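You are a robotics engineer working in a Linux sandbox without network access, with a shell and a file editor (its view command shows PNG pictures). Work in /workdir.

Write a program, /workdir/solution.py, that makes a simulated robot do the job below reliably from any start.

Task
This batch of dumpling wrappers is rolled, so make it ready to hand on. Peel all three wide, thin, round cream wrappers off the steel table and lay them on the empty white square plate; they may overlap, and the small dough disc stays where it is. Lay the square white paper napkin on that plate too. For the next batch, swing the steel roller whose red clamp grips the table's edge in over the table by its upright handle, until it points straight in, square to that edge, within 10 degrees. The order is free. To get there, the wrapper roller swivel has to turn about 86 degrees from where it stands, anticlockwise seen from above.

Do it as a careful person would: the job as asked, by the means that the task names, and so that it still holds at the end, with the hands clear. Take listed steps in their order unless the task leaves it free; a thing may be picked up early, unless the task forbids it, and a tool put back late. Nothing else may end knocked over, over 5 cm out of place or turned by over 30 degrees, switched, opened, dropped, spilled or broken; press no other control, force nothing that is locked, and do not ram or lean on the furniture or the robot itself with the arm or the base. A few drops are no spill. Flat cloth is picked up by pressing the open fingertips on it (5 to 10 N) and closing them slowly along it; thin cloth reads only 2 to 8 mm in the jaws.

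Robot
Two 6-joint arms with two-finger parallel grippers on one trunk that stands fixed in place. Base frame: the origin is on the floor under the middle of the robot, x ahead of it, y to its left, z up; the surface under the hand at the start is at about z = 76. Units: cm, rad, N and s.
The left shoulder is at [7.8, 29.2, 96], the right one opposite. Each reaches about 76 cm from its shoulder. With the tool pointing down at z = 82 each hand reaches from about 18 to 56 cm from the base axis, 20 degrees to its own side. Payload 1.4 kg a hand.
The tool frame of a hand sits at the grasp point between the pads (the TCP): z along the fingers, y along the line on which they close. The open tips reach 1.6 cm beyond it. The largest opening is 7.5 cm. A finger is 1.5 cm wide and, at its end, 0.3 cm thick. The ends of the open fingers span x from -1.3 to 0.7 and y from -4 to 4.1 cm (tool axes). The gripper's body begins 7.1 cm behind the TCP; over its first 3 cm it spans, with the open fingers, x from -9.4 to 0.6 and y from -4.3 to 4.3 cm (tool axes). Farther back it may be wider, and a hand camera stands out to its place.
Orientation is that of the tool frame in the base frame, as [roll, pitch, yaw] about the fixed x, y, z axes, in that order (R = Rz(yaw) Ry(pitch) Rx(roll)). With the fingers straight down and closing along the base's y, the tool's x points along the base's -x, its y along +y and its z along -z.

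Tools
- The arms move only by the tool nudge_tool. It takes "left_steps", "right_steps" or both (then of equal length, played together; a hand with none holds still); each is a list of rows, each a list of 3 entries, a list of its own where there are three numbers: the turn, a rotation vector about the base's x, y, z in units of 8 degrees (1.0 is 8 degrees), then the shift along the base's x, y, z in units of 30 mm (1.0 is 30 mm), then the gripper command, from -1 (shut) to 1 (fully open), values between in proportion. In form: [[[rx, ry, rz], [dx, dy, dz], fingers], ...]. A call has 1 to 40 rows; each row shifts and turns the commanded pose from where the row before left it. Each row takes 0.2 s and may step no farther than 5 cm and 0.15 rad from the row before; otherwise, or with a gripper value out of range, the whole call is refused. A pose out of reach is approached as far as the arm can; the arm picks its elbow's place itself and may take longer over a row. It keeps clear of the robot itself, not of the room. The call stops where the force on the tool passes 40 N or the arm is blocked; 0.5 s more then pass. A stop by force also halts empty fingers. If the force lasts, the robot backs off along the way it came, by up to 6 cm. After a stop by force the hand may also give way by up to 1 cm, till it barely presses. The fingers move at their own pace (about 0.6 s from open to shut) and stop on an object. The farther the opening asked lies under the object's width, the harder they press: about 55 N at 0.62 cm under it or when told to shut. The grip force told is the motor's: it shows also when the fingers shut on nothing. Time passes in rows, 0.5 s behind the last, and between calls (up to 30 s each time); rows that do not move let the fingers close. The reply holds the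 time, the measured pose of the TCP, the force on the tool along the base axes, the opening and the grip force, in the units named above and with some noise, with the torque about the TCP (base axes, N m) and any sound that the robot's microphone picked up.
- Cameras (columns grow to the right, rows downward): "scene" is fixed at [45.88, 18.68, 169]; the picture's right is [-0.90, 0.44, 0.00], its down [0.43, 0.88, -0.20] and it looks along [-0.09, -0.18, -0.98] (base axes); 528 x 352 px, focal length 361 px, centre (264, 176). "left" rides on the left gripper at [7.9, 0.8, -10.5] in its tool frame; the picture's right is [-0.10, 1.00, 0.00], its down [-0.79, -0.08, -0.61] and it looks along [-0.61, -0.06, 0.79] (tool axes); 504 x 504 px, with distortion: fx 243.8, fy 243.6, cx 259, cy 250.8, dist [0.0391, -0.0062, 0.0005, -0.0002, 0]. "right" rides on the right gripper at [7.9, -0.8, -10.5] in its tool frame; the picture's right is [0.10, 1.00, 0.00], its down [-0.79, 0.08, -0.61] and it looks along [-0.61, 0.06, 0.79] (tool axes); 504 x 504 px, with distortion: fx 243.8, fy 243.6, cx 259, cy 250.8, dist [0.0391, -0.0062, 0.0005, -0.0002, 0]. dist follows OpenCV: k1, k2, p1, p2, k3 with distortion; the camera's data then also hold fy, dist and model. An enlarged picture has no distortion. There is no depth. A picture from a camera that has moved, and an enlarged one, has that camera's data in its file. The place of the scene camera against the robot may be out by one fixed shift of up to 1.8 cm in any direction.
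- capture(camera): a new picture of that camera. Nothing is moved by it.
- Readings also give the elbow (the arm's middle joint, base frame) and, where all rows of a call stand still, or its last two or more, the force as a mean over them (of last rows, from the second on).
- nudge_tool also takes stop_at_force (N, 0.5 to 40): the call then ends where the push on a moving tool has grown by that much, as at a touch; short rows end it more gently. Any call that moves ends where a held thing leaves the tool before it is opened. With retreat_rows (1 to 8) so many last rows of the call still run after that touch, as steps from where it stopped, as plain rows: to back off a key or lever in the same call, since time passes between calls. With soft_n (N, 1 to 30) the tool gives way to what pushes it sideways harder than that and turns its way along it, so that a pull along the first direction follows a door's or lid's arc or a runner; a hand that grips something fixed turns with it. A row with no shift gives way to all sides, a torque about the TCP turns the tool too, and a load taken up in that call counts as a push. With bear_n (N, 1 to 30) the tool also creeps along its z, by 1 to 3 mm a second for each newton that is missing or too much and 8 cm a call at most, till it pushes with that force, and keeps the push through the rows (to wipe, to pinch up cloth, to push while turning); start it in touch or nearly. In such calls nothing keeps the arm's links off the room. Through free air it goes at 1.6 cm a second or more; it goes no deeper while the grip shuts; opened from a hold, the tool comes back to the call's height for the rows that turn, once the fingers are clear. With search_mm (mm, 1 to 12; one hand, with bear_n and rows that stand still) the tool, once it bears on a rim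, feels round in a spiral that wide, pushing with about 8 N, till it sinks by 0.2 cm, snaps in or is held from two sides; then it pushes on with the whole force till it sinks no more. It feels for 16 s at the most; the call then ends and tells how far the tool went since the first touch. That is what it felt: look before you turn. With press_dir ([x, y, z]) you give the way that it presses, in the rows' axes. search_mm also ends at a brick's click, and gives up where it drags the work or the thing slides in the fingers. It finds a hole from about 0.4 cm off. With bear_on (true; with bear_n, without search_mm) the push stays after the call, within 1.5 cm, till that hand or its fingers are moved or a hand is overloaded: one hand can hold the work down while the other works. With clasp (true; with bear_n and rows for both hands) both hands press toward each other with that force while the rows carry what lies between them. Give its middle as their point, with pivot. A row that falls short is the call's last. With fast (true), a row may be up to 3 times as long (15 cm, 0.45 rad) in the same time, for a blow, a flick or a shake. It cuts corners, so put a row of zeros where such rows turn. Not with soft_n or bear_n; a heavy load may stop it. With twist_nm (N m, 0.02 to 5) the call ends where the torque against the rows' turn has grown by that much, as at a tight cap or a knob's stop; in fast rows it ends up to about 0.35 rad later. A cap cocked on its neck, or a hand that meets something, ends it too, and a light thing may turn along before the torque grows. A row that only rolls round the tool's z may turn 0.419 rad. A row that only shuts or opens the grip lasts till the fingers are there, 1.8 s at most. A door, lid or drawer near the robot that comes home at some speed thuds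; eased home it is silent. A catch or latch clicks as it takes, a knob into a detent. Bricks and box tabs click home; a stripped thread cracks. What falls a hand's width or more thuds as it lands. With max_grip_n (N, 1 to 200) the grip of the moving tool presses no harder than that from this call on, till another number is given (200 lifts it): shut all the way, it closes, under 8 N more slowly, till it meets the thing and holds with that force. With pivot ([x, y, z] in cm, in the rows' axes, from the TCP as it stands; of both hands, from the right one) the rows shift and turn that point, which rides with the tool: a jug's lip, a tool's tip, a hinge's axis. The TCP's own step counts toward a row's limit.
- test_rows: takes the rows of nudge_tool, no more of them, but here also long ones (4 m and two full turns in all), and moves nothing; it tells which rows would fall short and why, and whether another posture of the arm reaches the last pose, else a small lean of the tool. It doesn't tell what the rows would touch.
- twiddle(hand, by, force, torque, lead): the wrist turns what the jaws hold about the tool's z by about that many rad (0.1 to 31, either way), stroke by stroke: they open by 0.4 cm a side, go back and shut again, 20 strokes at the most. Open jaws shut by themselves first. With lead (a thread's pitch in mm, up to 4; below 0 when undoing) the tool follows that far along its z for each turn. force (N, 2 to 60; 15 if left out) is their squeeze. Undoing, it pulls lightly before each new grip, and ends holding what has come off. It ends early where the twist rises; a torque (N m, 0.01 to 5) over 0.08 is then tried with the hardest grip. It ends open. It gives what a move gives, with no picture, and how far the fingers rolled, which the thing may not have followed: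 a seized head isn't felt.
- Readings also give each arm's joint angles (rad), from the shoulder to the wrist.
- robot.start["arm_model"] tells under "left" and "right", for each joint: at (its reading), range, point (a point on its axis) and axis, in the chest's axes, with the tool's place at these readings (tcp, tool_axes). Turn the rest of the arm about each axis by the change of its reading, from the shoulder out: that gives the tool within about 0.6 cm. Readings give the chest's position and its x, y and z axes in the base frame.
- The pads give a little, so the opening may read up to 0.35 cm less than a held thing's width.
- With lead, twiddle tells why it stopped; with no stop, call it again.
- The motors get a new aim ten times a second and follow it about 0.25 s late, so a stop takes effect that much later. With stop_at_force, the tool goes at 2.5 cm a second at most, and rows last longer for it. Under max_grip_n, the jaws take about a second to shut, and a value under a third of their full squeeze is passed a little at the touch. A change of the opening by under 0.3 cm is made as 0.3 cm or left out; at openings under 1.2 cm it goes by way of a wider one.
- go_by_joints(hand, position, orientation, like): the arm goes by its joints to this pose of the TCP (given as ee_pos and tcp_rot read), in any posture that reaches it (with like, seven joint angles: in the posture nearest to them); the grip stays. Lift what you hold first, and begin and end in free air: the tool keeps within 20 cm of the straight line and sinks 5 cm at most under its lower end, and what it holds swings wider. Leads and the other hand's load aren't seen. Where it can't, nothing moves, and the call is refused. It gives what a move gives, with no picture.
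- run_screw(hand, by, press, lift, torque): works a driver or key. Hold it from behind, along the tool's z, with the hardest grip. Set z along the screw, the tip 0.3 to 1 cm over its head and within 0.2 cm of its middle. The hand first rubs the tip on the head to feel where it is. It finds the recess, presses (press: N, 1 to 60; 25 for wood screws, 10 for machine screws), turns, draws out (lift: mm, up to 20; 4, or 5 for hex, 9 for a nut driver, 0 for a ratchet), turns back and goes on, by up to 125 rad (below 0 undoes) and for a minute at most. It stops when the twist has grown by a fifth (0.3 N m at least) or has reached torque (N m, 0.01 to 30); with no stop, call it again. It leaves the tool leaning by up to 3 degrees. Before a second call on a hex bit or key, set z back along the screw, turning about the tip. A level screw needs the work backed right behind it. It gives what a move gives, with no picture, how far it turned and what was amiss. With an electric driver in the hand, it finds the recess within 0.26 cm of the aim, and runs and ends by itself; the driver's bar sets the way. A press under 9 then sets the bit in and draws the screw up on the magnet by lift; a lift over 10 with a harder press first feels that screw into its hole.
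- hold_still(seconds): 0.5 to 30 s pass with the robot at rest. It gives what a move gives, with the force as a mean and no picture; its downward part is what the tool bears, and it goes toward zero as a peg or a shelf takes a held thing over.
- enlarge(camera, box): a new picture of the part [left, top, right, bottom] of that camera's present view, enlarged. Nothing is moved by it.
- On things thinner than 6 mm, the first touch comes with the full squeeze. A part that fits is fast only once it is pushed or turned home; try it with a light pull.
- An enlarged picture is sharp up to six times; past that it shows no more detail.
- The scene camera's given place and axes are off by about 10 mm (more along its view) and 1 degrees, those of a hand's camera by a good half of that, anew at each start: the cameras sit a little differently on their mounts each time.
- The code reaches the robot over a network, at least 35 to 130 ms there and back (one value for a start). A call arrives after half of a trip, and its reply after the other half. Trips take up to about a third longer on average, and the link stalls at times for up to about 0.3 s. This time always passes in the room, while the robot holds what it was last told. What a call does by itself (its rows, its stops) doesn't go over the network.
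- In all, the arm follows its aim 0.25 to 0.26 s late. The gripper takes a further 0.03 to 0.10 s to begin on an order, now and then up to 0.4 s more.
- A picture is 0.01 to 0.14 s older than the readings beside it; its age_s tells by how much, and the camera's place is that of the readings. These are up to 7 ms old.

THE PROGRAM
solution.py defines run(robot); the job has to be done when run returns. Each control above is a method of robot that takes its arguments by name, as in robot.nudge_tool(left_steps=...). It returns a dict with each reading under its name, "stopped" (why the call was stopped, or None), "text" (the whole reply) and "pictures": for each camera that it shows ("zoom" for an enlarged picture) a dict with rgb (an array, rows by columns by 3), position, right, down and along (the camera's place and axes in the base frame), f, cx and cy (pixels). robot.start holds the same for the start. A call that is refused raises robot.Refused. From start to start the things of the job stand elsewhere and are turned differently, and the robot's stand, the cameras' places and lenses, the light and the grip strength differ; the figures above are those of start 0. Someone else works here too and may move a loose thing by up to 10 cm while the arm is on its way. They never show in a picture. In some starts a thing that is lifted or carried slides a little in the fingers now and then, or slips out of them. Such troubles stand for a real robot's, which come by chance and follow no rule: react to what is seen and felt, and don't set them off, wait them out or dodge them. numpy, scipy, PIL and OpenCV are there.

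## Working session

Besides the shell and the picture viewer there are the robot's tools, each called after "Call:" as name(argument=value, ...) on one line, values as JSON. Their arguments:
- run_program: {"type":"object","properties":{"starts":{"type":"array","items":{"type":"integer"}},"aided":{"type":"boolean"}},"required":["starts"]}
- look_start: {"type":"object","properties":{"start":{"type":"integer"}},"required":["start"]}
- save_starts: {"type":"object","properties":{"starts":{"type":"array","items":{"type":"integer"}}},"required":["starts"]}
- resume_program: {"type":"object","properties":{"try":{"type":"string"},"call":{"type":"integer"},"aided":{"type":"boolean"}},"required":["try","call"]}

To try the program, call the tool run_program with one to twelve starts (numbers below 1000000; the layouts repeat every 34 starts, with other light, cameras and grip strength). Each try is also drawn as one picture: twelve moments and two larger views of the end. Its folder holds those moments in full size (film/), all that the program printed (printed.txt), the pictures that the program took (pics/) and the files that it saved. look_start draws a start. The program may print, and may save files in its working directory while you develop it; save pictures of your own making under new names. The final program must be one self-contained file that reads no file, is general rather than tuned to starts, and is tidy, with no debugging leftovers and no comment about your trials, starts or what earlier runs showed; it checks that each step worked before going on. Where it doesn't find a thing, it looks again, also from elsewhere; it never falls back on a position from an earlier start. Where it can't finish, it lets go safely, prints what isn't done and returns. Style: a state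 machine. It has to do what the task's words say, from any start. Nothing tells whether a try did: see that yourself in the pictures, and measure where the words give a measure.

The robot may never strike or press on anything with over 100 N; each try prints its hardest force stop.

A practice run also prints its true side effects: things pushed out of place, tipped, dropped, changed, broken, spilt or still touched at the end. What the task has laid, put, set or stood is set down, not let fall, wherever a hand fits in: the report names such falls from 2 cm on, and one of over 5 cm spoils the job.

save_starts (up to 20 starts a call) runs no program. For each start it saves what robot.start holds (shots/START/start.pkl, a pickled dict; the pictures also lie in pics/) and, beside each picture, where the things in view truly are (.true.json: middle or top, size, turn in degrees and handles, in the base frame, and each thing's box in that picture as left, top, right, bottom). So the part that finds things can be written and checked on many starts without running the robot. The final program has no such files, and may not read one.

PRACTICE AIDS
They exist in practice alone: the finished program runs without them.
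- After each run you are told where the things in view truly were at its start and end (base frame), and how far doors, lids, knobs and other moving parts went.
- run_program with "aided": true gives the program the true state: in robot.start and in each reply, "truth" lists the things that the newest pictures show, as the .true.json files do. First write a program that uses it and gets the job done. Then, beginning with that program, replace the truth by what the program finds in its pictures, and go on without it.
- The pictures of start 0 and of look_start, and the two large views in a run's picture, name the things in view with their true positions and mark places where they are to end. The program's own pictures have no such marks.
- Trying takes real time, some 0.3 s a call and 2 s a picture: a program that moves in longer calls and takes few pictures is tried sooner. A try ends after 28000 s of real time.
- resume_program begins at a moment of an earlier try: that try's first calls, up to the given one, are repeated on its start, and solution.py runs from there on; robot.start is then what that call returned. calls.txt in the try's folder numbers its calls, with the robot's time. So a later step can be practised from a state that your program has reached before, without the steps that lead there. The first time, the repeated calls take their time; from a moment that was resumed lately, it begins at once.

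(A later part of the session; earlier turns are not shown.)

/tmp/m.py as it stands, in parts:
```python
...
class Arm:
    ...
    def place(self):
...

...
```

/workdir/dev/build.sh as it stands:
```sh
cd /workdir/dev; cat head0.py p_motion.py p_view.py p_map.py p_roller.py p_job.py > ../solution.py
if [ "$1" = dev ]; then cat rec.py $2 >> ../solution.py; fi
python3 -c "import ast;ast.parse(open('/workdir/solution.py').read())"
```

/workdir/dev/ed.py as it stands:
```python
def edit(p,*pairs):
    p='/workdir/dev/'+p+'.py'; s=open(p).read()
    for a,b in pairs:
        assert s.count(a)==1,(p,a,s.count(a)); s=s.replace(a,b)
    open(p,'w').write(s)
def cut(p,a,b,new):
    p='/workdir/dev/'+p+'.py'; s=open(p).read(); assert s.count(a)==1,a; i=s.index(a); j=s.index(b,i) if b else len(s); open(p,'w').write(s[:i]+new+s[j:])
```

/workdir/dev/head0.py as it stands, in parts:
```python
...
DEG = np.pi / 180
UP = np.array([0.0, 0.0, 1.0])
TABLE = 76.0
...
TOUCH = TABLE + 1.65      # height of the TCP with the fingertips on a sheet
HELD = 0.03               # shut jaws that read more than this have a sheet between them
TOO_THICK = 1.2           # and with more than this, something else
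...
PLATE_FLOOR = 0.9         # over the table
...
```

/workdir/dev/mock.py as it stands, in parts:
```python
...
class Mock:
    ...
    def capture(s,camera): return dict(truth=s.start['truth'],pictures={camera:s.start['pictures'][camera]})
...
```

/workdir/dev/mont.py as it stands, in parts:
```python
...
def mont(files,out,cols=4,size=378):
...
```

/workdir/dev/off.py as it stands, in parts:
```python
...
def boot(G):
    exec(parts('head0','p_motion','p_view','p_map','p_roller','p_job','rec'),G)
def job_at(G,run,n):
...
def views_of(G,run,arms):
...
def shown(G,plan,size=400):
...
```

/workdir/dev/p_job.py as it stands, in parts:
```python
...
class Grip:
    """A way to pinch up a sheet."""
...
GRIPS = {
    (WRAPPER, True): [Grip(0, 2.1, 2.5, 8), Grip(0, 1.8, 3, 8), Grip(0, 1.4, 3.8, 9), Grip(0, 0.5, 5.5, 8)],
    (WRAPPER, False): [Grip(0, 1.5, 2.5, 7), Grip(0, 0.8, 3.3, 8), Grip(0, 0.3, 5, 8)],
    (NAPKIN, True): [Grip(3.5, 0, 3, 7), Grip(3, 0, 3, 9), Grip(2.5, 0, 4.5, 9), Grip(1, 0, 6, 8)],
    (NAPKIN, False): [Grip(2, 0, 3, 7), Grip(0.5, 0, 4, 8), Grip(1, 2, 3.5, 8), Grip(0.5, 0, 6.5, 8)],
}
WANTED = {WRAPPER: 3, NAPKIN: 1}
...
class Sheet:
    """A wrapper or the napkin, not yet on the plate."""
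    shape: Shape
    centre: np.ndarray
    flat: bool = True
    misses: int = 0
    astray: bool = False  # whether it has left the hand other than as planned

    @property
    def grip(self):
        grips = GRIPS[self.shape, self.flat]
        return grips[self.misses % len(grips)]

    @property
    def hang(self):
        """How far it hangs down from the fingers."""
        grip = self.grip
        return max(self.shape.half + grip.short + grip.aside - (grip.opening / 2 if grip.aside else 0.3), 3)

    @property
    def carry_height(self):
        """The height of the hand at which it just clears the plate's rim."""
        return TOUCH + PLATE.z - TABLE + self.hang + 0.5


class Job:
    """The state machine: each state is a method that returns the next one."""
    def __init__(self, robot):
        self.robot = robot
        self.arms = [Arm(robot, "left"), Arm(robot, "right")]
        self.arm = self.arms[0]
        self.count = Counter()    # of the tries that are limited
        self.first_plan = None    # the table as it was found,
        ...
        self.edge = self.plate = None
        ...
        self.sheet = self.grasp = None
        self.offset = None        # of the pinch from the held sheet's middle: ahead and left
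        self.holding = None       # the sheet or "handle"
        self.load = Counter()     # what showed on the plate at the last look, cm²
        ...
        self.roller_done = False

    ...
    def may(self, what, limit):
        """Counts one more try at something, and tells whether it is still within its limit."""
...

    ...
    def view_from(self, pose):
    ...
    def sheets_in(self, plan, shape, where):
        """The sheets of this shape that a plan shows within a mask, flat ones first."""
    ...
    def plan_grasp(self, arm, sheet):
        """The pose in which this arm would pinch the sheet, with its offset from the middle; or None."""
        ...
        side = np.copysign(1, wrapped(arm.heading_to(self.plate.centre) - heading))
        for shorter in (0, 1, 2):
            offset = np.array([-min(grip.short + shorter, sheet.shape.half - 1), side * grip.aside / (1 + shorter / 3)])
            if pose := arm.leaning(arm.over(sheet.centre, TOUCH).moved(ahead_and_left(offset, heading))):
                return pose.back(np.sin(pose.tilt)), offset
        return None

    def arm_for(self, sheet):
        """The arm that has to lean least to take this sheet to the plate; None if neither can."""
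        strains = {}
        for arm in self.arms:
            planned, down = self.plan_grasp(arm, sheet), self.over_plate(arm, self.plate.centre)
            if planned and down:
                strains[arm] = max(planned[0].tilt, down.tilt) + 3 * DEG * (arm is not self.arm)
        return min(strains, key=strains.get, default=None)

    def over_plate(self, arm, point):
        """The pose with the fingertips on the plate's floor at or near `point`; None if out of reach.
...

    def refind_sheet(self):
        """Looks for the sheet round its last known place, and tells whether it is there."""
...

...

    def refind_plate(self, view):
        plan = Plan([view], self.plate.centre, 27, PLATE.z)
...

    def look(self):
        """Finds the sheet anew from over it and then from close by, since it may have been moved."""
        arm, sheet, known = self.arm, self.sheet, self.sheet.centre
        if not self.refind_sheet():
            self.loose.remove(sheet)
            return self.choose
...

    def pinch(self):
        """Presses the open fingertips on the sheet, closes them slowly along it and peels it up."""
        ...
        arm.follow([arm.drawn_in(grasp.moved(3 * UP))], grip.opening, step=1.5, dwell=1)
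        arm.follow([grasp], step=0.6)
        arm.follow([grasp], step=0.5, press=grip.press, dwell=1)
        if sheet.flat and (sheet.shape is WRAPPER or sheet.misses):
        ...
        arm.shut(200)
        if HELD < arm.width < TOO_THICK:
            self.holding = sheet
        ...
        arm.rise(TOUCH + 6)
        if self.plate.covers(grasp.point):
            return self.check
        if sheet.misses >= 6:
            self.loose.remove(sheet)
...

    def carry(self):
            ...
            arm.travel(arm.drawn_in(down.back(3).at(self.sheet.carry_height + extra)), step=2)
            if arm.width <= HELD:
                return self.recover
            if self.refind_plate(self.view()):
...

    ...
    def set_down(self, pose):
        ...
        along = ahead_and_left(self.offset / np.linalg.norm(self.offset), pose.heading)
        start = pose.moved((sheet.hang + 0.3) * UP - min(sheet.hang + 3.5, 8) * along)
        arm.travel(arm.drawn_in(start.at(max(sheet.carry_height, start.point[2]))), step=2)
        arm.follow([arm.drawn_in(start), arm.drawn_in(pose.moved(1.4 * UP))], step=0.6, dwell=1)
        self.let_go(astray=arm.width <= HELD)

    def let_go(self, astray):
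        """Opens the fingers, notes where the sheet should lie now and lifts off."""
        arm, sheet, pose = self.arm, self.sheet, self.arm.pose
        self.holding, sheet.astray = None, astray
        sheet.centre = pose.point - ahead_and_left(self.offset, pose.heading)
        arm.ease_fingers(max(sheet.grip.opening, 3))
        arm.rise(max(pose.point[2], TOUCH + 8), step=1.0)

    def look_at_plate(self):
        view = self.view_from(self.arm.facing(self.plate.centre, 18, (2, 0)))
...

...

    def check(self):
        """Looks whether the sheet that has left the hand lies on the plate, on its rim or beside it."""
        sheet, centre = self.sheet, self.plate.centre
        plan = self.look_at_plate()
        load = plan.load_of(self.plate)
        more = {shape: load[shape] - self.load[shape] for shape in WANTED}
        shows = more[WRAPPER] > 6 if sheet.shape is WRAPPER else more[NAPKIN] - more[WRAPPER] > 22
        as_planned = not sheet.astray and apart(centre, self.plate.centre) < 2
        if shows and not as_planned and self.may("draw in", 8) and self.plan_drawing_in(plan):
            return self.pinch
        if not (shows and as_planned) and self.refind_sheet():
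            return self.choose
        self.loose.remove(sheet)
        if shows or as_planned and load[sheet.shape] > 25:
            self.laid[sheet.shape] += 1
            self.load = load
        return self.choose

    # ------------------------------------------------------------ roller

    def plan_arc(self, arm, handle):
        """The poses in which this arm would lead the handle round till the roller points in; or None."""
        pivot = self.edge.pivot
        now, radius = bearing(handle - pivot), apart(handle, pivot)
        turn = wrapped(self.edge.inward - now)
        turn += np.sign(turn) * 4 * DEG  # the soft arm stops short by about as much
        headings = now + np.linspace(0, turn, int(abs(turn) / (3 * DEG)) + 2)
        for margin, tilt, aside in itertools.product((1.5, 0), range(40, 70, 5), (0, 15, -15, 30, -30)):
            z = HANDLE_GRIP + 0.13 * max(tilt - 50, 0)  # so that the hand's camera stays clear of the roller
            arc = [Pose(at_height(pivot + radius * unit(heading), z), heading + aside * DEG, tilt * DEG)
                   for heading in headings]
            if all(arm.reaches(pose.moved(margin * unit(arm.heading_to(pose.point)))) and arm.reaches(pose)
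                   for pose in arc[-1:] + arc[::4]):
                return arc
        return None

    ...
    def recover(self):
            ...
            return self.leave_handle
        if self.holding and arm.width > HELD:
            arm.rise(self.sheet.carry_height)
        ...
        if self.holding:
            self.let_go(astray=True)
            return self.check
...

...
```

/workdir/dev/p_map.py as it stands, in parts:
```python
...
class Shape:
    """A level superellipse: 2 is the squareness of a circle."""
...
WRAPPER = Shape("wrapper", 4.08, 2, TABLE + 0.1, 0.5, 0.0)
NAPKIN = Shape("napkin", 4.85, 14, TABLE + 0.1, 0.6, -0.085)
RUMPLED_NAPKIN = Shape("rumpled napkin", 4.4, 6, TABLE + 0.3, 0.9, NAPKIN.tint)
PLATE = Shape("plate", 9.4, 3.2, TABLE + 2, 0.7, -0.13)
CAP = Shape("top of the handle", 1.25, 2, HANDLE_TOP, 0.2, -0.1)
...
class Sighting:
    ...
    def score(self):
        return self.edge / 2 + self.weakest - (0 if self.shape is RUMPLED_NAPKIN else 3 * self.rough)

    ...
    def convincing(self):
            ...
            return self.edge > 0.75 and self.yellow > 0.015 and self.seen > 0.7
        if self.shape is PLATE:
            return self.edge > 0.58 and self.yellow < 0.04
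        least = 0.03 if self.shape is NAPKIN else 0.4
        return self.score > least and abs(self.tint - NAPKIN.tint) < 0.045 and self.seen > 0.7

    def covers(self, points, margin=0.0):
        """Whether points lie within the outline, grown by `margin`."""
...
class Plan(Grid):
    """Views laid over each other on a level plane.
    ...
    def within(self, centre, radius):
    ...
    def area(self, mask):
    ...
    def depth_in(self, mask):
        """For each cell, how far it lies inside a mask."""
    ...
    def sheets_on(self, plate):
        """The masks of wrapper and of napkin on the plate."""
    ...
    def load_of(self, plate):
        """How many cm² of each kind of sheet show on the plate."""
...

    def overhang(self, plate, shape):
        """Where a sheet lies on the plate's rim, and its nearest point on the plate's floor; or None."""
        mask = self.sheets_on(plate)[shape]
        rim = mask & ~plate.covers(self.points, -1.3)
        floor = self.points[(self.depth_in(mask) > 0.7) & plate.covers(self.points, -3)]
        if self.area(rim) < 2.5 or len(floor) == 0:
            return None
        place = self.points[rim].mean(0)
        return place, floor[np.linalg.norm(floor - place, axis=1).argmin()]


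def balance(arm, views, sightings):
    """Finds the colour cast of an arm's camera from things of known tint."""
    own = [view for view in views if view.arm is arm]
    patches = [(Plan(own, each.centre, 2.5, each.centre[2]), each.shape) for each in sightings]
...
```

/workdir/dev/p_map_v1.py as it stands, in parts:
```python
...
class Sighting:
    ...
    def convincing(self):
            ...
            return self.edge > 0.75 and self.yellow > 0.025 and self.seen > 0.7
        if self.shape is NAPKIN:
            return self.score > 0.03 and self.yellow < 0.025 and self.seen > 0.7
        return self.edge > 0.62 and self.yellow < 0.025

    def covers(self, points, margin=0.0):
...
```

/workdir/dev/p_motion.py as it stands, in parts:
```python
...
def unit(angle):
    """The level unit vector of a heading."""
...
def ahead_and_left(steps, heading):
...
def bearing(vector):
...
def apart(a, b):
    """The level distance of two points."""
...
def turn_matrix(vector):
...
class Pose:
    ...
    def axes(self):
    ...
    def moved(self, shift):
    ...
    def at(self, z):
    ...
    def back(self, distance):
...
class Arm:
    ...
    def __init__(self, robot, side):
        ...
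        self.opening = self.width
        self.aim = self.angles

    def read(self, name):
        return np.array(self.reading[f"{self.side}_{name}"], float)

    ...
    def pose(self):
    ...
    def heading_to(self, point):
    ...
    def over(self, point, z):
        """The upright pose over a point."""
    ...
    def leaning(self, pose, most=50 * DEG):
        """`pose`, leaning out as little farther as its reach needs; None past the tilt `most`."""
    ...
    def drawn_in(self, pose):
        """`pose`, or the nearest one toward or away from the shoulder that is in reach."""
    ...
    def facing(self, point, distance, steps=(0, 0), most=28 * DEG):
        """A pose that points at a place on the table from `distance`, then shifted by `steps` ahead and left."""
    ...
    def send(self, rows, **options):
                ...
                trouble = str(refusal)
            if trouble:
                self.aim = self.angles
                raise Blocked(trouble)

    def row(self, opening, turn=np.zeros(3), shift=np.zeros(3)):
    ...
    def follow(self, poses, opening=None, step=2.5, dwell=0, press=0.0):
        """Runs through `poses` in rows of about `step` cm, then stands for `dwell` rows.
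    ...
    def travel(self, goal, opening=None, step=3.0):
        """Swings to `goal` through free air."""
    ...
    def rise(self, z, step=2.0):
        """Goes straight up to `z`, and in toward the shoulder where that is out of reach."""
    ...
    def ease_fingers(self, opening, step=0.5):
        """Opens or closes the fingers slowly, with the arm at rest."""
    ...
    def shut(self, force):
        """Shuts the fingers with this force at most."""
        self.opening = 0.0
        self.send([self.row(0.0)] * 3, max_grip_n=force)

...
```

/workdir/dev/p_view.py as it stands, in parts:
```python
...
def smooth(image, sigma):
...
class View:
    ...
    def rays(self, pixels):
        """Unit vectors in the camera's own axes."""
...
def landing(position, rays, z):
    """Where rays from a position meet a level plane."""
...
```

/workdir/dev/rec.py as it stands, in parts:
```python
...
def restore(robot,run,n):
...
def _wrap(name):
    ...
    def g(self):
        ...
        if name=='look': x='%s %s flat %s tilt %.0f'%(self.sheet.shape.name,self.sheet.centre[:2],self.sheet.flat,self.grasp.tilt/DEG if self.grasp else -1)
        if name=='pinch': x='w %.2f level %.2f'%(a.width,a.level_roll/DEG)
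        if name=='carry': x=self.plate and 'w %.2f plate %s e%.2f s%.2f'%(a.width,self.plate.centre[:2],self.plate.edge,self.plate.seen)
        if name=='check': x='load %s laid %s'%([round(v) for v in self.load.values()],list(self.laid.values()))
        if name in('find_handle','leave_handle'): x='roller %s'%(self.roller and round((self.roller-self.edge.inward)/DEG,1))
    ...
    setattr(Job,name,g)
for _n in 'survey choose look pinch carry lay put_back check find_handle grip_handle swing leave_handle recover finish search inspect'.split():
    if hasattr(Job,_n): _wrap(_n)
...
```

```bash
cd /workdir/dev; cat > t38.py <<'EOF'
from off import *
boot(globals()); G=globals()
import glob
out=[]
for run in ['022_start1040','022_start1057','021_start1040']:
    n=min(int(os.path.basename(f)[:-4]) for f in glob.glob('/workdir/runs/%s/jobs/[0-9]*.pkl'%run)); job=job_at(G,run,n); V=views_of(G,run,job.arms)
    ks=list(V); groups=[ks[i+1:i+4] for i in range(len(ks)-3) if all(V[k].tag=='check' for k in ks[i:i+4]) and V[ks[i-1]].tag!='check']
    for g in groups:
        vs=[V[k] for k in g]; c=vs[2].position+0; c=landing(vs[2].position,vs[2].axes@vs[2].rays([[255,215]])[0],76.1)
        c=job.plate.centre+[12,-9,0]
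        plan=Plan(vs,c,15,76.6); fp=job.first_plan
        old=fp.read(np.abs(fp.edges),plan.points); new=np.abs(plan.edges)
        d=smooth(new-ndimage.maximum_filter(old,3),6)*plan.seen*~job.plate.covers(plan.points,1)
        i=np.unravel_index(d.argmax(),d.shape); print(run,g,plan.points[i][:2],d.max().round(2))
        im=lambda a:np.dstack([np.clip(a*255,0,255).astype(np.uint8)[::-1,::-1]]*3).copy()
        out+=[('',shown(G,plan)[0]),('',im(new)),('',im(old)),('',im(d*2+.3))]
mont.mont(out,'/workdir/dev/v.png',4,170)
EOF
python3 t38.py
```

```text
022_start1040 [188, 199, 210] [61.66  6.33] 0.29
022_start1040 [390, 392, 394] [66.66 -3.67] 0.23
022_start1040 [418, 420, 423] [75.41 10.33] 0.18
022_start1057 [303, 306, 308] [61.8  -2.52] 0.18
022_start1057 [332, 334, 336] [54.05 -1.27] 0.2
021_start1040 [222, 224, 226] [65.51 -3.16] 0.3
```

View /workdir/dev/v.png

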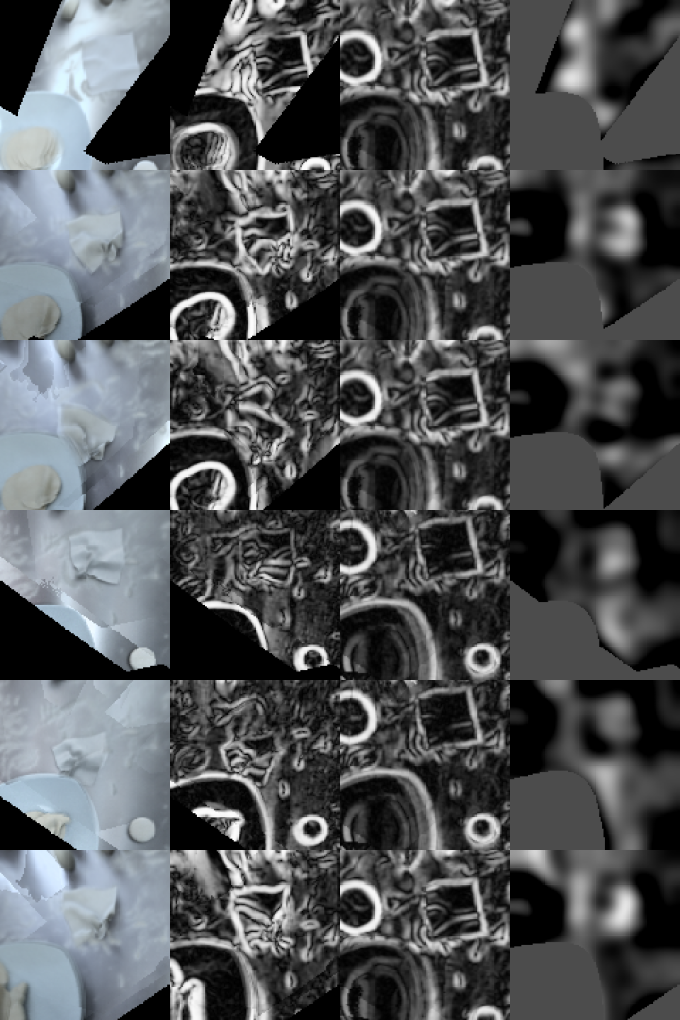

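```bash
cd /workdir/dev; cp p_job.py p_job_v2.py; cat > /tmp/e4.py <<'EOF'
import sys; sys.path.insert(0,'/workdir/dev')
from ed import *
edit('p_map',
('RUMPLED_NAPKIN = Shape("rumpled napkin", 4.4, 6, TABLE + 0.3, 0.9, NAPKIN.tint)\n',''),
('(0 if self.shape is RUMPLED_NAPKIN else 3 * self.rough)','3 * self.rough'),
('''        if self.shape is PLATE:
            return self.edge > 0.58 and self.yellow < 0.04
        least = 0.03 if self.shape is NAPKIN else 0.4
        return self.score > least and abs(self.tint - NAPKIN.tint) < 0.045 and self.seen > 0.7
''','''        if self.shape is NAPKIN:
            return self.score > 0.03 and abs(self.tint - NAPKIN.tint) < 0.045 and self.seen > 0.7
        return self.edge > 0.58 and self.yellow < 0.04
'''))
cut('p_map','    def overhang(self','\n\ndef balance','''    def overhang(self, plate, shape):
        """A point of a sheet that lies over the plate's rim, where a fingertip can rest on it; or None."""
        mask = self.sheets_on(plate)[shape]
        rim = mask & ~plate.covers(self.points, -1.3)
        slope = self.points[(self.depth_in(mask) > 0.6) & plate.covers(self.points, -2)]
        if self.area(rim) < 2.5 or len(slope) == 0:
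            return None
        return slope[np.linalg.norm(slope - self.points[rim].mean(0), axis=1).argmin()]
''')
edit('p_motion',
('''        self.aim = self.angles

    def read(''','''        self.aim = self.angles
        self.emptied = False  # whether what the fingers last shut on has slipped out

    def read('''),
('''    @property
    def angles(self):''','''    @property
    def pinching(self):
        return HELD < self.width < TOO_THICK and not self.emptied

    @property
    def angles(self):'''),
('''            if trouble:
                self.aim = self.angles
''','''            if trouble:
                self.aim = self.angles
                self.emptied |= "left the tool" in trouble
'''),
('''        self.opening = 0.0
        self.send(''','''        self.opening, self.emptied = 0.0, False
        self.send('''))
edit('p_job',
('''    astray: bool = False  # whether it has left the hand other than as planned
''','''    touched: bool = False
    astray: bool = False  # whether it has left the hand other than as planned
'''),
('''        self.offset = None        # of the pinch from the held sheet's middle: ahead and left
''','''        self.origin = None        # where the held sheet's middle lay,
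        self.offset = None        # and the pinch's place from there: ahead and left
'''))
cut('p_job','        for shorter in (0, 1, 2):','    def arm_for','''        for shorter in (0, 1, 2):
            offset = np.array([-min(grip.short + shorter, sheet.shape.half - 1), side * grip.aside / (1 + shorter / 3)])
            point = self.beside_plate(sheet.centre + ahead_and_left(offset, heading), grip.opening, heading)
            if pose := arm.leaning(arm.over(point, TOUCH)):
                return pose.back(np.sin(pose.tilt)), ((point - sheet.centre) @ turn_matrix(heading * UP))[:2]
        return None

    def beside_plate(self, point, opening, heading):
        """`point`, moved away from the plate till both fingertips come down on the table."""
        tips = np.outer([-opening / 2, opening / 2], unit(heading + np.pi / 2))
        while self.plate.covers(point + tips, 1).any():
            point = point + 0.2 * unit(bearing(point - self.plate.centre))
        return point

''')
cut('p_job','    def refind_sheet(self):','    def refind_plate','''    def refind_sheet(self, place, radius):
        """Looks for the sheet on the table round a place, and tells whether it is there."""
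        steps = [(2, 0)] if self.sheet.shape is WRAPPER else [(2, -8), (2, 8), (0, 0)]
        return self.spot([self.view_from(self.arm.facing(place, 16, each)) for each in steps], place, radius)

    def spot(self, views, place, radius):
        """Takes the sheet's place from these views, and tells whether they show it."""
        sheet = self.sheet
        plan = Plan(views, place, radius + 7, sheet.shape.z)
        where = plan.within(place, radius)
        for other in self.loose:
            if other is not sheet and other.shape is sheet.shape:
                where &= ~plan.within(other.centre, sheet.shape.half + 0.8)
        found = self.sheets_in(plan, sheet.shape, where)
        if found:
            nearest = min(found, key=lambda each: apart(each.centre, place) + 10 * (not each.flat))
            sheet.centre, sheet.flat = nearest.centre, nearest.flat
        return bool(found)

    def lies_near(self, place, radius):
        """Whether the sheet lies on the table round a place. A mere patch may be a gleam: it must show twice."""
        sheet = self.sheet
        return self.refind_sheet(place, radius) and (
            sheet.flat or self.spot([self.view_from(self.arm.facing(sheet.centre, 11, (0, 4)))], sheet.centre, 5))

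''')
cut('p_job','        if not self.refind_sheet():\n            self.loose','    def pinch(self)','''        if self.refind_sheet(known, 15):
            if apart(known, sheet.centre) < 3:
                self.spot([self.view_from(arm.facing(sheet.centre, 7, most=45 * DEG))], sheet.centre, 6)
        elif sheet.shape is NAPKIN and sheet.touched:
            sheet.flat = False  # creased paper hardly shows on the floury steel: it is felt for where it was left
        else:
            self.loose.remove(sheet)
            return self.choose
        planned = self.plan_grasp(arm, sheet)
        if planned is None or apart(known, sheet.centre) >= 3:
            return self.choose
        self.origin, (self.grasp, self.offset) = sheet.centre, planned
        return self.pinch

''')
edit('p_job',
('''        arm.follow([grasp], step=0.6)
''','''        sheet.touched = True
        arm.follow([grasp], step=0.6)
'''),
('if HELD < arm.width < TOO_THICK:','if arm.pinching:'),
('''        if self.plate.covers(grasp.point):
            return self.check
''',''),
('''            if arm.width <= HELD:
                return self.recover''','''            if not arm.pinching:
                return self.recover'''),
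('self.let_go(astray=arm.width <= HELD)','self.let_go()'),
('def let_go(self, astray):','def let_go(self):'),
('''        self.holding, sheet.astray = None, astray
        sheet.centre = pose.point - ahead_and_left(self.offset, pose.heading)
        arm.ease_fingers(max(sheet.grip.opening, 3))
''','''        self.holding, sheet.astray = None, not arm.pinching
        sheet.misses += sheet.astray
        sheet.centre = pose.point - ahead_and_left(self.offset, pose.heading)
        arm.ease_fingers(3)
'''),
('if self.holding and arm.width > HELD:','if self.holding and arm.pinching:'),
('self.let_go(astray=True)','self.let_go()'),
('''        start = pose.moved((sheet.hang + 0.3) * UP - min(sheet.hang + 3.5, 8) * along)
        arm.travel(arm.drawn_in(start.at(max(sheet.carry_height, start.point[2]))), step=2)
        arm.follow([arm.drawn_in(start), arm.drawn_in(pose.moved(1.4 * UP))], step=0.6, dwell=1)
''','''        start, end = arm.drawn_in(pose.moved(-10 * along).at(sheet.carry_height)), pose.moved(1.4 * UP)
        arm.travel(start, step=2)
        arm.follow([arm.drawn_in(end.moved(share * (start.point - end.point))) for share in (0.7, 0.35, 0)],
                   step=0.6, dwell=1)
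'''))
cut('p_job','    def look_at_plate(self):','    # ------------------------------------------------------------ roller','''    def check(self):
        """Looks whether the sheet that has left the hand lies on the plate, on its rim or on the table."""
        arm, sheet, expected, before = self.arm, self.sheet, self.sheet.centre, self.plate.centre
        view = self.view_from(arm.facing(before, 18, (2, 0)))
        self.refind_plate(view)
        sheet.astray |= apart(before, self.plate.centre) > 2
        plan = Plan([view], self.plate.centre, 12, TABLE + PLATE_FLOOR)
        load = plan.load_of(self.plate)
        more = {shape: load[shape] - self.load[shape] for shape in WANTED}
        shows = more[WRAPPER] > 6 if sheet.shape is WRAPPER else more[NAPKIN] - more[WRAPPER] > 22
        if shows and sheet.astray and (point := plan.overhang(self.plate, sheet.shape)) is not None:
            self.grasp = self.over_plate(arm, point)
            if self.grasp and self.may("draw in", 8):
                return self.draw_in
        if (sheet.astray or not shows) and (self.lies_near(expected, 12) or self.lies_near(self.origin, 6)):
            return self.choose
        sheet.centre, within_rim = expected, self.plate.covers(expected, -2)
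        if shows or within_rim and load[sheet.shape] > 25:
            self.laid[sheet.shape] += 1
            self.load = load
        if shows or within_rim or sheet.shape is WRAPPER:
            self.loose.remove(sheet)
        return self.choose

    def draw_in(self):
        """Draws a sheet in from the plate's rim with the fingertips."""
        arm, start = self.arm, self.grasp.back(np.sin(self.grasp.tilt))
        end = arm.drawn_in(start.moved(5.5 * unit(bearing(self.plate.centre - start.point))))
        arm.travel(arm.drawn_in(start.moved(3 * UP)), 0.0, step=2)
        arm.follow([start], step=0.6, press=3, dwell=1)
        arm.follow([end], step=0.4, press=3)
        arm.rise(TOUCH + 8, step=1.0)
        return self.check

''')
edit('rec',("finish search inspect'","finish draw_in'"),
("x='load %s laid %s'%([round(v) for v in self.load.values()],list(self.laid.values()))","x='load %s laid %s astray %d at %s'%([round(v) for v in self.load.values()],list(self.laid.values()),self.sheet.astray,self.sheet.centre[:2].round(1))"),
("x='w %.2f level %.2f'%(a.width,a.level_roll/DEG)","x='w %s level %.2f'%(a.width if self.holding else 'MISS',a.level_roll/DEG)"))
EOF
python3 /tmp/e4.py; cat x1.py | head -20; grep -n "look #\|pinch #" ../runs/023_start2067/out.txt ../runs/023_start2059/out.txt | cut -c12-110
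```

```text
def near_truth(job,name,p,cam=None):
    r=job.robot.capture(camera=cam or job.arm.side); T=[t for t in r['truth'] if name in t['name']]
    return min(T,key=lambda t:apart(t['centre'],p)) if T else None
def cycle(job,c,dest,zs,aside,opening,press,level,drag,above,end_press=0,bias=1.5,short=0,name='finished',half=4.08,tilt=2):
    arm=job.arm
    g=arm.leaning(replace(arm.over(c,TOUCH+zs[0]),tilt=tilt*DEG)); g=g.back(np.sin(g.tilt)+short); L=unit(g.heading+np.pi/2); g=g.moved(aside*L)
    arm.travel(arm.drawn_in(g.moved(4*UP)),opening); arm.follow([g.moved(1.5*UP)],step=1.2); arm.follow([g],step=0.6); arm.follow([g],step=0.5,press=press,dwell=1)
    if level: g=arm.find_level(g,press)
    arm.ease_fingers(1.5); arm.shut(200); w=arm.width
    hang=half+abs(aside)-opening/2; zc=TOUCH+2+hang+1
    arm.follow([g],step=0.8)
    if w<=HELD:
        arm.ease_fingers(2); 
        try: arm.rise(TOUCH+4)
        except Blocked: arm.rise(TOUCH+4)
        return 'miss'
    arm.rise(zc,step=1.0)
    d=arm.leaning(replace(arm.over(dest,TOUCH+zs[1]),tilt=tilt*DEG)); d=d.back(np.sin(d.tilt)+short); L=unit(d.heading+np.pi/2)*np.sign(aside); d=d.moved(abs(aside)*L)
    s=d.moved(-drag*L+(hang+0.3)*UP)
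_start2067/out.txt:2:look #36 t78 l -> pinch wrapper [35.64 56.77] flat True tilt 2
_start2067/out.txt:11:pinch #41 t98 l -> carry w 0.18 level 1.13
_start2067/out.txt:16:look #64 t123 l -> pinch wrapper [22.83 61.  ] flat True tilt 2
_start2067/out.txt:25:pinch #70 t144 l -> choose w 2.51 level 1.83
_start2067/out.txt:26:look #86 t149 l -> pinch wrapper [21.51 61.04] flat True tilt 2
_start2067/out.txt:35:pinch #90 t168 l -> carry w 0.16 level 0.80
_start2067/out.txt:40:look #113 t191 l -> pinch wrapper [14.3  52.56] flat True tilt 2
_start2067/out.txt:49:pinch #117 t210 l -> choose w 2.51 level 1.11
_start2067/out.txt:50:look #133 t215 l -> pinch wrapper [13.53 51.83] flat True tilt 2
_start2067/out.txt:59:pinch #137 t234 l -> carry w 0.23 level 0.93
_start2067/out.txt:64:look #162 t263 l -> pinch napkin [47.54 44.33] flat True tilt 2
_start2067/out.txt:67:pinch #170 t275 l -> carry w 0.16 level 0.93
_start2059/out.txt:2:look #36 t72 l -> pinch wrapper [69.76 19.59] flat True tilt 36
_start2059/out.txt:11:pinch #40 t98 l -> carry w 0.20 level -0.88
_start2059/out.txt:16:look #63 t121 l -> pinch wrapper [63.74 31.42] flat True tilt 24
_start2059/out.txt:25:pinch #67 t143 l -> carry w 0.16 level -0.21
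_start2059/out.txt:30:look #90 t165 l -> pinch wrapper [51.78 31.49] flat True tilt 2
_start2059/out.txt:39:pinch #94 t185 l -> carry w 0.20 level -0.03
_start2059/out.txt:44:look #117 t215 l -> pinch napkin [69.36  2.16] flat True tilt 40
_start2059/out.txt:47:pinch #125 t238 l -> carry w 0.16 level -0.03
```

```bash
cd /workdir/dev; cat > x5.py <<'EOF'

import glob
RUN,N='023_start2067',162
# (corner?, short, aside, opening, drag, end height)
VARS=[(0,3.5,0,3,10,1.4),(0,0,3.0,2.5,10,1.4),(1,4.8,0,2.2,14,1.0),(0,3.9,0,2,13,1.0)]
BASE=1
def run(robot):
    job,nxt=restore(robot,RUN,N); k=(len(glob.glob('/workdir/runs/*_'+RUN[4:]))-BASE-1)%len(VARS); corner,short,aside,opening,drag,above=VARS[k]
    for a in job.arms: a.emptied=False
    sheet=job.sheet; sheet.touched=sheet.astray=False; GRIPS[NAPKIN,True][:]=[Grip(short,aside,opening,7)]
    def tr(cam=None):
        return [t for t in job.robot.capture(camera=cam or job.arm.side)['truth'] if 'napkin' in t['name']][0]
    def set_down(self,pose):
        arm, sheet = self.arm, self.sheet
        along = ahead_and_left(self.offset / np.linalg.norm(self.offset), pose.heading)
        start, end = arm.drawn_in(pose.moved(-drag * along).at(sheet.carry_height)), pose.moved(above * UP)
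        arm.travel(start, step=2)
        arm.follow([arm.drawn_in(end.moved(share * (start.point - end.point))) for share in (0.7, 0.35, 0)], step=0.6, dwell=1)
        job.robot.capture(camera='scene')
        self.let_go()
    Job.set_down=set_down
    state=job.look()
    if corner:
        t=tr(); arm=job.arm; C=np.array(t['own_corners'])-t['centre']; c=min(C,key=lambda c:c@unit(arm.heading_to(sheet.centre))); d=unit(bearing(c))*short
        pose=arm.leaning(arm.over(sheet.centre+d,TOUCH)); job.grasp=pose.back(np.sin(pose.tilt)); job.offset=(d@turn_matrix(pose.heading*UP))[:2]
        Sheet.hang=property(lambda s:6.6+short-0.5)
    while state.__name__!='choose' or job.laid[NAPKIN]==0 and sheet.misses<4 and sheet in job.loose: state=state()
    t=tr(); print('VAR',VARS[k],'off',job.offset,'misses',sheet.misses,'open',t['lies_open'],'top',t['top_z'],np.array(t['centre'])-job.plate.centre)
EOF
sh build.sh dev x5.py; ls ../runs/023_start2067/jobs | tr '\n' ' '; python3 -c "
from off import *
boot(globals()); j=job_at(globals(),'023_start2067',162); print(j.sheet.shape.name,j.arm.side)"
```

```text
105.pkl 107.pkl 111.pkl 113.pkl 117.pkl 133.pkl 137.pkl 152.pkl 154.pkl 158.pkl 162.pkl 170.pkl 177.pkl 179.pkl 183.pkl 185.pkl 189.pkl 193.pkl 195.pkl 198.pkl 201.pkl 202.pkl 36.pkl 41.pkl 56.pkl 58.pkl 62.pkl 64.pkl 70.pkl 86.pkl 90.pkl first_plan.pkl napkin left
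```

Call:
resume_program(try="023_start2067", call=162, aided=true)

```text
start 2067: the program ran to its end; ended at 294 s after 25 calls; force stops 0; side effects: none; picture: runs/024_start2067/film.png
truly, at the start (base frame, cm): finished dumpling wrapper middle [23.3, 60.1, 76.1], its own corners [[19.3, 60.2, 76.1], [23.3, 56.2, 76.1], [27.5, 60.0, 76.1], [23.4, 64.1, 76.1]], 100% lying open; plate of wrappers middle [26.6, 33.4, 77.0], turned 139.0 degrees; finished dumpling wrapper middle [14.8, 51.6, 76.1], its own corners [[10.7, 51.6, 76.1], [14.8, 47.7, 76.1], [19.1, 51.6, 76.1], [14.8, 55.7, 76.1]], 100% lying open; finished dumpling wrapper middle [36.1, 55.9, 76.1], its own corners [[32.0, 56.0, 76.1], [35.9, 51.7, 76.1], [40.0, 56.3, 76.1], [36.2, 60.0, 76.1]], 100% lying open; paper napkin middle [48.1, 43.9, 76.1], its own corners [[41.3, 42.0, 76.0], [49.2, 36.9, 76.0], [54.7, 45.0, 76.0], [46.9, 50.3, 76.1]], 100% lying open; wrapper roller swivel middle [38.7, 14.5, 78.1], turned to 0.0 degrees (shut 0.0, open 360.0); dough disc middle [38.2, 25.4, 76.5]; wrapper roller middle [49.2, 6.0, 78.0], turned to 0.0 degrees (shut 0.0, open 360.0); dough piece middle [48.0, 55.0, 77.2]; dough piece middle [55.2, 52.4, 77.2]; dough piece middle [52.0, 58.5, 77.2]; dough piece middle [58.5, 50.9, 77.2]; dough piece middle [43.3, 65.7, 77.1]; wrapper roller handle middle [59.3, -1.5, 81.7], turned to -0.0 degrees (shut 0.0, open 30.0); dough piece middle [51.7, 61.8, 77.3]; dough piece middle [42.1, 68.6, 77.2]
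truly, at the end (base frame, cm): finished dumpling wrapper middle [26.7, 32.0, 77.4], its own corners [[25.0, 35.1, 77.2], [23.5, 30.3, 77.0], [27.6, 31.2, 77.0], [30.2, 32.9, 77.4]], 86% lying open; plate of wrappers middle [26.6, 33.4, 77.0], turned 139.0 degrees; finished dumpling wrapper middle [26.4, 31.4, 77.9], its own corners [[23.0, 33.0, 77.5], [24.5, 29.0, 77.3], [29.3, 30.9, 77.9], [28.6, 34.2, 77.7]], 85% lying open; finished dumpling wrapper middle [26.6, 31.9, 77.0], its own corners [[24.0, 32.5, 76.9], [23.8, 29.3, 76.9], [29.9, 30.4, 76.9], [29.5, 34.2, 76.9]], 90% lying open; paper napkin middle [28.3, 33.1, 78.2], its own corners [[23.1, 30.2, 78.1], [28.5, 27.2, 79.7], [34.7, 33.9, 77.4], [26.7, 38.8, 76.9]], 81% lying open; wrapper roller swivel middle [38.7, 14.5, 78.1], turned to 0.0 degrees (shut 0.0, open 360.0); dough disc middle [38.2, 25.4, 76.5]; dough piece middle [48.0, 55.0, 77.2]; dough piece middle [55.2, 52.4, 77.2]; wrapper roller middle [49.2, 6.0, 78.0], turned to 0.0 degrees (shut 0.0, open 360.0); dough piece middle [58.5, 50.9, 77.2]; dough piece middle [43.3, 65.7, 77.1]; dough piece middle [64.9, 36.3, 77.3]; dough piece middle [64.8, 41.1, 77.2]; dough piece middle [65.9, 33.5, 77.2]; dough piece middle [42.1, 68.6, 77.2]
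truly, parts that move: wrapper roller swivel turns from 0 (shut) to 360 (open) degrees: 0 at the start, 0 to 0 on the way, 0 at the end; wrapper roller turns from 0 (shut) to 360 (open) degrees: 0 at the start, 0 to 0 on the way, 0 at the end; wrapper roller handle turns from 0 (shut) to 30 (open) degrees: -0 at the start, -0 to -0 on the way, -0 at the end
VAR (0, 3.5, 0, 3, 10, 1.4) off [-3.5  0. ] misses 0 open 0.81 top 80.0 [ 1.96 -0.69  0.2 ]
```

Call:
resume_program(try="023_start2067", call=162, aided=true)

```text
start 2067: the program ran to its end; ended at 293 s after 25 calls; force stops 0; side effects: none; picture: runs/025_start2067/film.png
truly, at the start (base frame, cm): finished dumpling wrapper middle [23.3, 60.1, 76.1], its own corners [[19.3, 60.2, 76.1], [23.3, 56.2, 76.1], [27.5, 60.0, 76.1], [23.4, 64.1, 76.1]], 100% lying open; plate of wrappers middle [26.6, 33.4, 77.0], turned 139.0 degrees; finished dumpling wrapper middle [14.8, 51.6, 76.1], its own corners [[10.7, 51.6, 76.1], [14.8, 47.7, 76.1], [19.1, 51.6, 76.1], [14.8, 55.7, 76.1]], 100% lying open; finished dumpling wrapper middle [36.1, 55.9, 76.1], its own corners [[32.0, 56.0, 76.1], [35.9, 51.7, 76.1], [40.0, 56.3, 76.1], [36.2, 60.0, 76.1]], 100% lying open; paper napkin middle [48.1, 43.9, 76.1], its own corners [[41.3, 42.0, 76.0], [49.2, 36.9, 76.0], [54.7, 45.0, 76.0], [46.9, 50.3, 76.1]], 100% lying open; wrapper roller swivel middle [38.7, 14.5, 78.1], turned to 0.0 degrees (shut 0.0, open 360.0); dough disc middle [38.2, 25.4, 76.5]; wrapper roller middle [49.2, 6.0, 78.0], turned to 0.0 degrees (shut 0.0, open 360.0); dough piece middle [48.0, 55.0, 77.2]; dough piece middle [55.2, 52.4, 77.2]; dough piece middle [52.0, 58.5, 77.2]; dough piece middle [58.5,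 50.9, 77.2]; dough piece middle [43.3, 65.7, 77.1]; wrapper roller handle middle [59.3, -1.5, 81.7], turned to -0.0 degrees (shut 0.0, open 30.0); dough piece middle [51.7, 61.8, 77.3]; dough piece middle [42.1, 68.6, 77.2]
truly, at the end (base frame, cm): plate of wrappers middle [26.6, 33.4, 77.0], turned 139.0 degrees; finished dumpling wrapper middle [26.4, 31.2, 77.8], its own corners [[23.0, 32.6, 77.6], [24.5, 28.9, 77.1], [29.4, 30.8, 77.8], [28.6, 34.0, 77.7]], 84% lying open; paper napkin middle [25.7, 33.0, 78.1], its own corners [[18.9, 32.0, 77.4], [25.7, 27.6, 79.2], [32.2, 32.9, 79.4], [25.7, 37.5, 76.9]], 89% lying open; wrapper roller swivel middle [38.7, 14.5, 78.1], turned to 0.0 degrees (shut 0.0, open 360.0); dough disc middle [38.2, 25.4, 76.5]; dough piece middle [48.0, 55.0, 77.2]; dough piece middle [55.2, 52.4, 77.2]; wrapper roller middle [49.2, 6.0, 78.0], turned to 0.0 degrees (shut 0.0, open 360.0); dough piece middle [58.5, 50.9, 77.2]; dough piece middle [43.3, 65.7, 77.1]; dough piece middle [64.9, 36.3, 77.3]; dough piece middle [51.7, 61.8, 77.3]; dough piece middle [64.8, 41.1, 77.2]; dough piece middle [65.9, 33.5, 77.2]; dough piece middle [42.1, 68.6, 77.2]; dough piece middle [45.9, 67.2, 77.2]
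truly, parts that move: wrapper roller swivel turns from 0 (shut) to 360 (open) degrees: 0 at the start, 0 to 0 on the way, 0 at the end; wrapper roller turns from 0 (shut) to 360 (open) degrees: 0 at the start, 0 to 0 on the way, 0 at the end; wrapper roller handle turns from 0 (shut) to 30 (open) degrees: -0 at the start, -0 to -0 on the way, -0 at the end
VAR (0, 0, 3.0, 2.5, 10, 1.4) off [ 0. -3.] misses 0 open 0.89 top 79.9 [-0.58 -0.84  0.1 ]
```

Call:
resume_program(try="023_start2067", call=162, aided=true)

```text
start 2067: the program ran to its end; ended at 297 s after 26 calls; force stops 0; side effects: none; picture: runs/026_start2067/film.png
truly, at the start (base frame, cm): finished dumpling wrapper middle [23.3, 60.1, 76.1], its own corners [[19.3, 60.2, 76.1], [23.3, 56.2, 76.1], [27.5, 60.0, 76.1], [23.4, 64.1, 76.1]], 100% lying open; plate of wrappers middle [26.6, 33.4, 77.0], turned 139.0 degrees; finished dumpling wrapper middle [14.8, 51.6, 76.1], its own corners [[10.7, 51.6, 76.1], [14.8, 47.7, 76.1], [19.1, 51.6, 76.1], [14.8, 55.7, 76.1]], 100% lying open; finished dumpling wrapper middle [36.1, 55.9, 76.1], its own corners [[32.0, 56.0, 76.1], [35.9, 51.7, 76.1], [40.0, 56.3, 76.1], [36.2, 60.0, 76.1]], 100% lying open; paper napkin middle [48.1, 43.9, 76.1], its own corners [[41.3, 42.0, 76.0], [49.2, 36.9, 76.0], [54.7, 45.0, 76.0], [46.9, 50.3, 76.1]], 100% lying open; wrapper roller swivel middle [38.7, 14.5, 78.1], turned to 0.0 degrees (shut 0.0, open 360.0); dough disc middle [38.2, 25.4, 76.5]; wrapper roller middle [49.2, 6.0, 78.0], turned to 0.0 degrees (shut 0.0, open 360.0); dough piece middle [48.0, 55.0, 77.2]; dough piece middle [55.2, 52.4, 77.2]; dough piece middle [52.0, 58.5, 77.2]; dough piece middle [58.5,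 50.9, 77.2]; dough piece middle [43.3, 65.7, 77.1]; wrapper roller handle middle [59.3, -1.5, 81.7], turned to -0.0 degrees (shut 0.0, open 30.0); dough piece middle [51.7, 61.8, 77.3]; dough piece middle [42.1, 68.6, 77.2]
truly, at the end (base frame, cm): finished dumpling wrapper middle [26.7, 32.0, 77.4], its own corners [[25.0, 35.1, 77.2], [23.5, 30.3, 77.0], [27.6, 31.2, 77.0], [30.2, 32.9, 77.4]], 86% lying open; plate of wrappers middle [26.6, 33.4, 77.0], turned 139.0 degrees; finished dumpling wrapper middle [26.3, 31.4, 77.9], its own corners [[23.0, 33.0, 77.5], [24.5, 29.0, 77.3], [29.3, 30.9, 77.9], [28.6, 34.2, 77.7]], 85% lying open; finished dumpling wrapper middle [26.6, 31.9, 77.0], its own corners [[24.0, 32.5, 76.9], [23.8, 29.3, 76.9], [29.9, 30.4, 76.9], [29.5, 34.2, 76.9]], 90% lying open; paper napkin middle [30.3, 33.1, 78.1], its own corners [[23.8, 32.3, 78.3], [29.6, 26.5, 79.4], [36.7, 32.5, 78.1], [30.3, 39.4, 77.2]], 94% lying open; wrapper roller swivel middle [38.7, 14.5, 78.1], turned to 0.0 degrees (shut 0.0, open 360.0); dough disc middle [38.2, 25.4, 76.5]; dough piece middle [48.0, 55.0, 77.2]; dough piece middle [55.2, 52.4, 77.2]; wrapper roller middle [49.2, 6.0, 78.0], turned to 0.0 degrees (shut 0.0, open 360.0); dough piece middle [58.5, 50.9, 77.2]; dough piece middle [43.3, 65.7, 77.1]; dough piece middle [64.9, 36.3, 77.3]; dough piece middle [64.8, 41.1, 77.2]; dough piece middle [65.9, 33.5, 77.2]; dough piece middle [42.1, 68.6, 77.2]
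truly, parts that move: wrapper roller swivel turns from 0 (shut) to 360 (open) degrees: 0 at the start, 0 to 0 on the way, 0 at the end; wrapper roller turns from 0 (shut) to 360 (open) degrees: 0 at the start, 0 to 0 on the way, 0 at the end; wrapper roller handle turns from 0 (shut) to 30 (open) degrees: -0 at the start, -0 to -0 on the way, -0 at the end
VAR (1, 4.8, 0, 2.2, 14, 1.0) off [-4.79  0.32] misses 0 open 0.94 top 79.4 [ 3.96 -0.68  0.1 ]
```

Call:
resume_program(try="023_start2067", call=162, aided=true)

```text
start 2067: the program ran to its end; ended at 295 s after 25 calls; force stops 0; side effects: none; picture: runs/027_start2067/film.png
truly, at the start (base frame, cm): finished dumpling wrapper middle [23.3, 60.1, 76.1], its own corners [[19.3, 60.2, 76.1], [23.3, 56.2, 76.1], [27.5, 60.0, 76.1], [23.4, 64.1, 76.1]], 100% lying open; plate of wrappers middle [26.6, 33.4, 77.0], turned 139.0 degrees; finished dumpling wrapper middle [14.8, 51.6, 76.1], its own corners [[10.7, 51.6, 76.1], [14.8, 47.7, 76.1], [19.1, 51.6, 76.1], [14.8, 55.7, 76.1]], 100% lying open; finished dumpling wrapper middle [36.1, 55.9, 76.1], its own corners [[32.0, 56.0, 76.1], [35.9, 51.7, 76.1], [40.0, 56.3, 76.1], [36.2, 60.0, 76.1]], 100% lying open; paper napkin middle [48.1, 43.9, 76.1], its own corners [[41.3, 42.0, 76.0], [49.2, 36.9, 76.0], [54.7, 45.0, 76.0], [46.9, 50.3, 76.1]], 100% lying open; wrapper roller swivel middle [38.7, 14.5, 78.1], turned to 0.0 degrees (shut 0.0, open 360.0); dough disc middle [38.2, 25.4, 76.5]; wrapper roller middle [49.2, 6.0, 78.0], turned to 0.0 degrees (shut 0.0, open 360.0); dough piece middle [48.0, 55.0, 77.2]; dough piece middle [55.2, 52.4, 77.2]; dough piece middle [52.0, 58.5, 77.2]; dough piece middle [58.5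, 50.9, 77.2]; dough piece middle [43.3, 65.7, 77.1]; wrapper roller handle middle [59.3, -1.5, 81.7], turned to -0.0 degrees (shut 0.0, open 30.0); dough piece middle [51.7, 61.8, 77.3]; dough piece middle [42.1, 68.6, 77.2]
truly, at the end (base frame, cm): finished dumpling wrapper middle [26.7, 31.8, 77.4], its own corners [[25.0, 34.9, 77.2], [23.5, 30.2, 77.0], [27.7, 31.1, 77.0], [30.2, 32.8, 77.3]], 82% lying open; plate of wrappers middle [26.6, 33.4, 77.0], turned 139.0 degrees; finished dumpling wrapper middle [26.4, 31.2, 77.9], its own corners [[23.0, 32.8, 77.5], [24.5, 28.8, 77.3], [29.4, 30.7, 77.9], [28.7, 34.0, 77.7]], 83% lying open; finished dumpling wrapper middle [26.7, 31.8, 77.0], its own corners [[24.0, 32.3, 76.9], [23.8, 29.1, 76.9], [29.9, 30.2, 76.9], [29.5, 34.1, 76.9]], 90% lying open; paper napkin middle [29.3, 33.2, 78.1], its own corners [[24.5, 32.6, 79.2], [29.4, 26.6, 79.5], [35.9, 33.5, 77.8], [28.4, 39.3, 77.1]], 91% lying open; wrapper roller swivel middle [38.7, 14.5, 78.1], turned to 0.0 degrees (shut 0.0, open 360.0); dough disc middle [38.2, 25.4, 76.5]; dough piece middle [48.0, 55.0, 77.2]; dough piece middle [55.2, 52.4, 77.2]; wrapper roller middle [49.2, 6.0, 78.0], turned to 0.0 degrees (shut 0.0, open 360.0); dough piece middle [58.5, 50.9, 77.2]; dough piece middle [43.3, 65.7, 77.1]; dough piece middle [64.9, 36.3, 77.3]; dough piece middle [64.8, 41.1, 77.2]; dough piece middle [65.9, 33.5, 77.2]; dough piece middle [42.1, 68.6, 77.2]
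truly, parts that move: wrapper roller swivel turns from 0 (shut) to 360 (open) degrees: 0 at the start, 0 to 0 on the way, 0 at the end; wrapper roller turns from 0 (shut) to 360 (open) degrees: 0 at the start, 0 to 0 on the way, 0 at the end; wrapper roller handle turns from 0 (shut) to 30 (open) degrees: -0 at the start, -0 to -0 on the way, -0 at the end
VAR (0, 3.9, 0, 2, 13, 1.0) off [-3.85 -0.  ] misses 0 open 0.91 top 79.5 [ 2.9  -0.58  0.1 ]
```

```bash
cd /workdir/dev; sed -i "s/^RUN,N=.*/RUN,N='023_start2059',117/; s/^VARS=.*/VARS=[(0,3.9,0,2,13,1.0),(0,2.7,2.6,2,13,1.0),(0,0,3.2,2,12,1.0)]/" x5.py; sh build.sh dev x5.py
```

```text
(no output)
```

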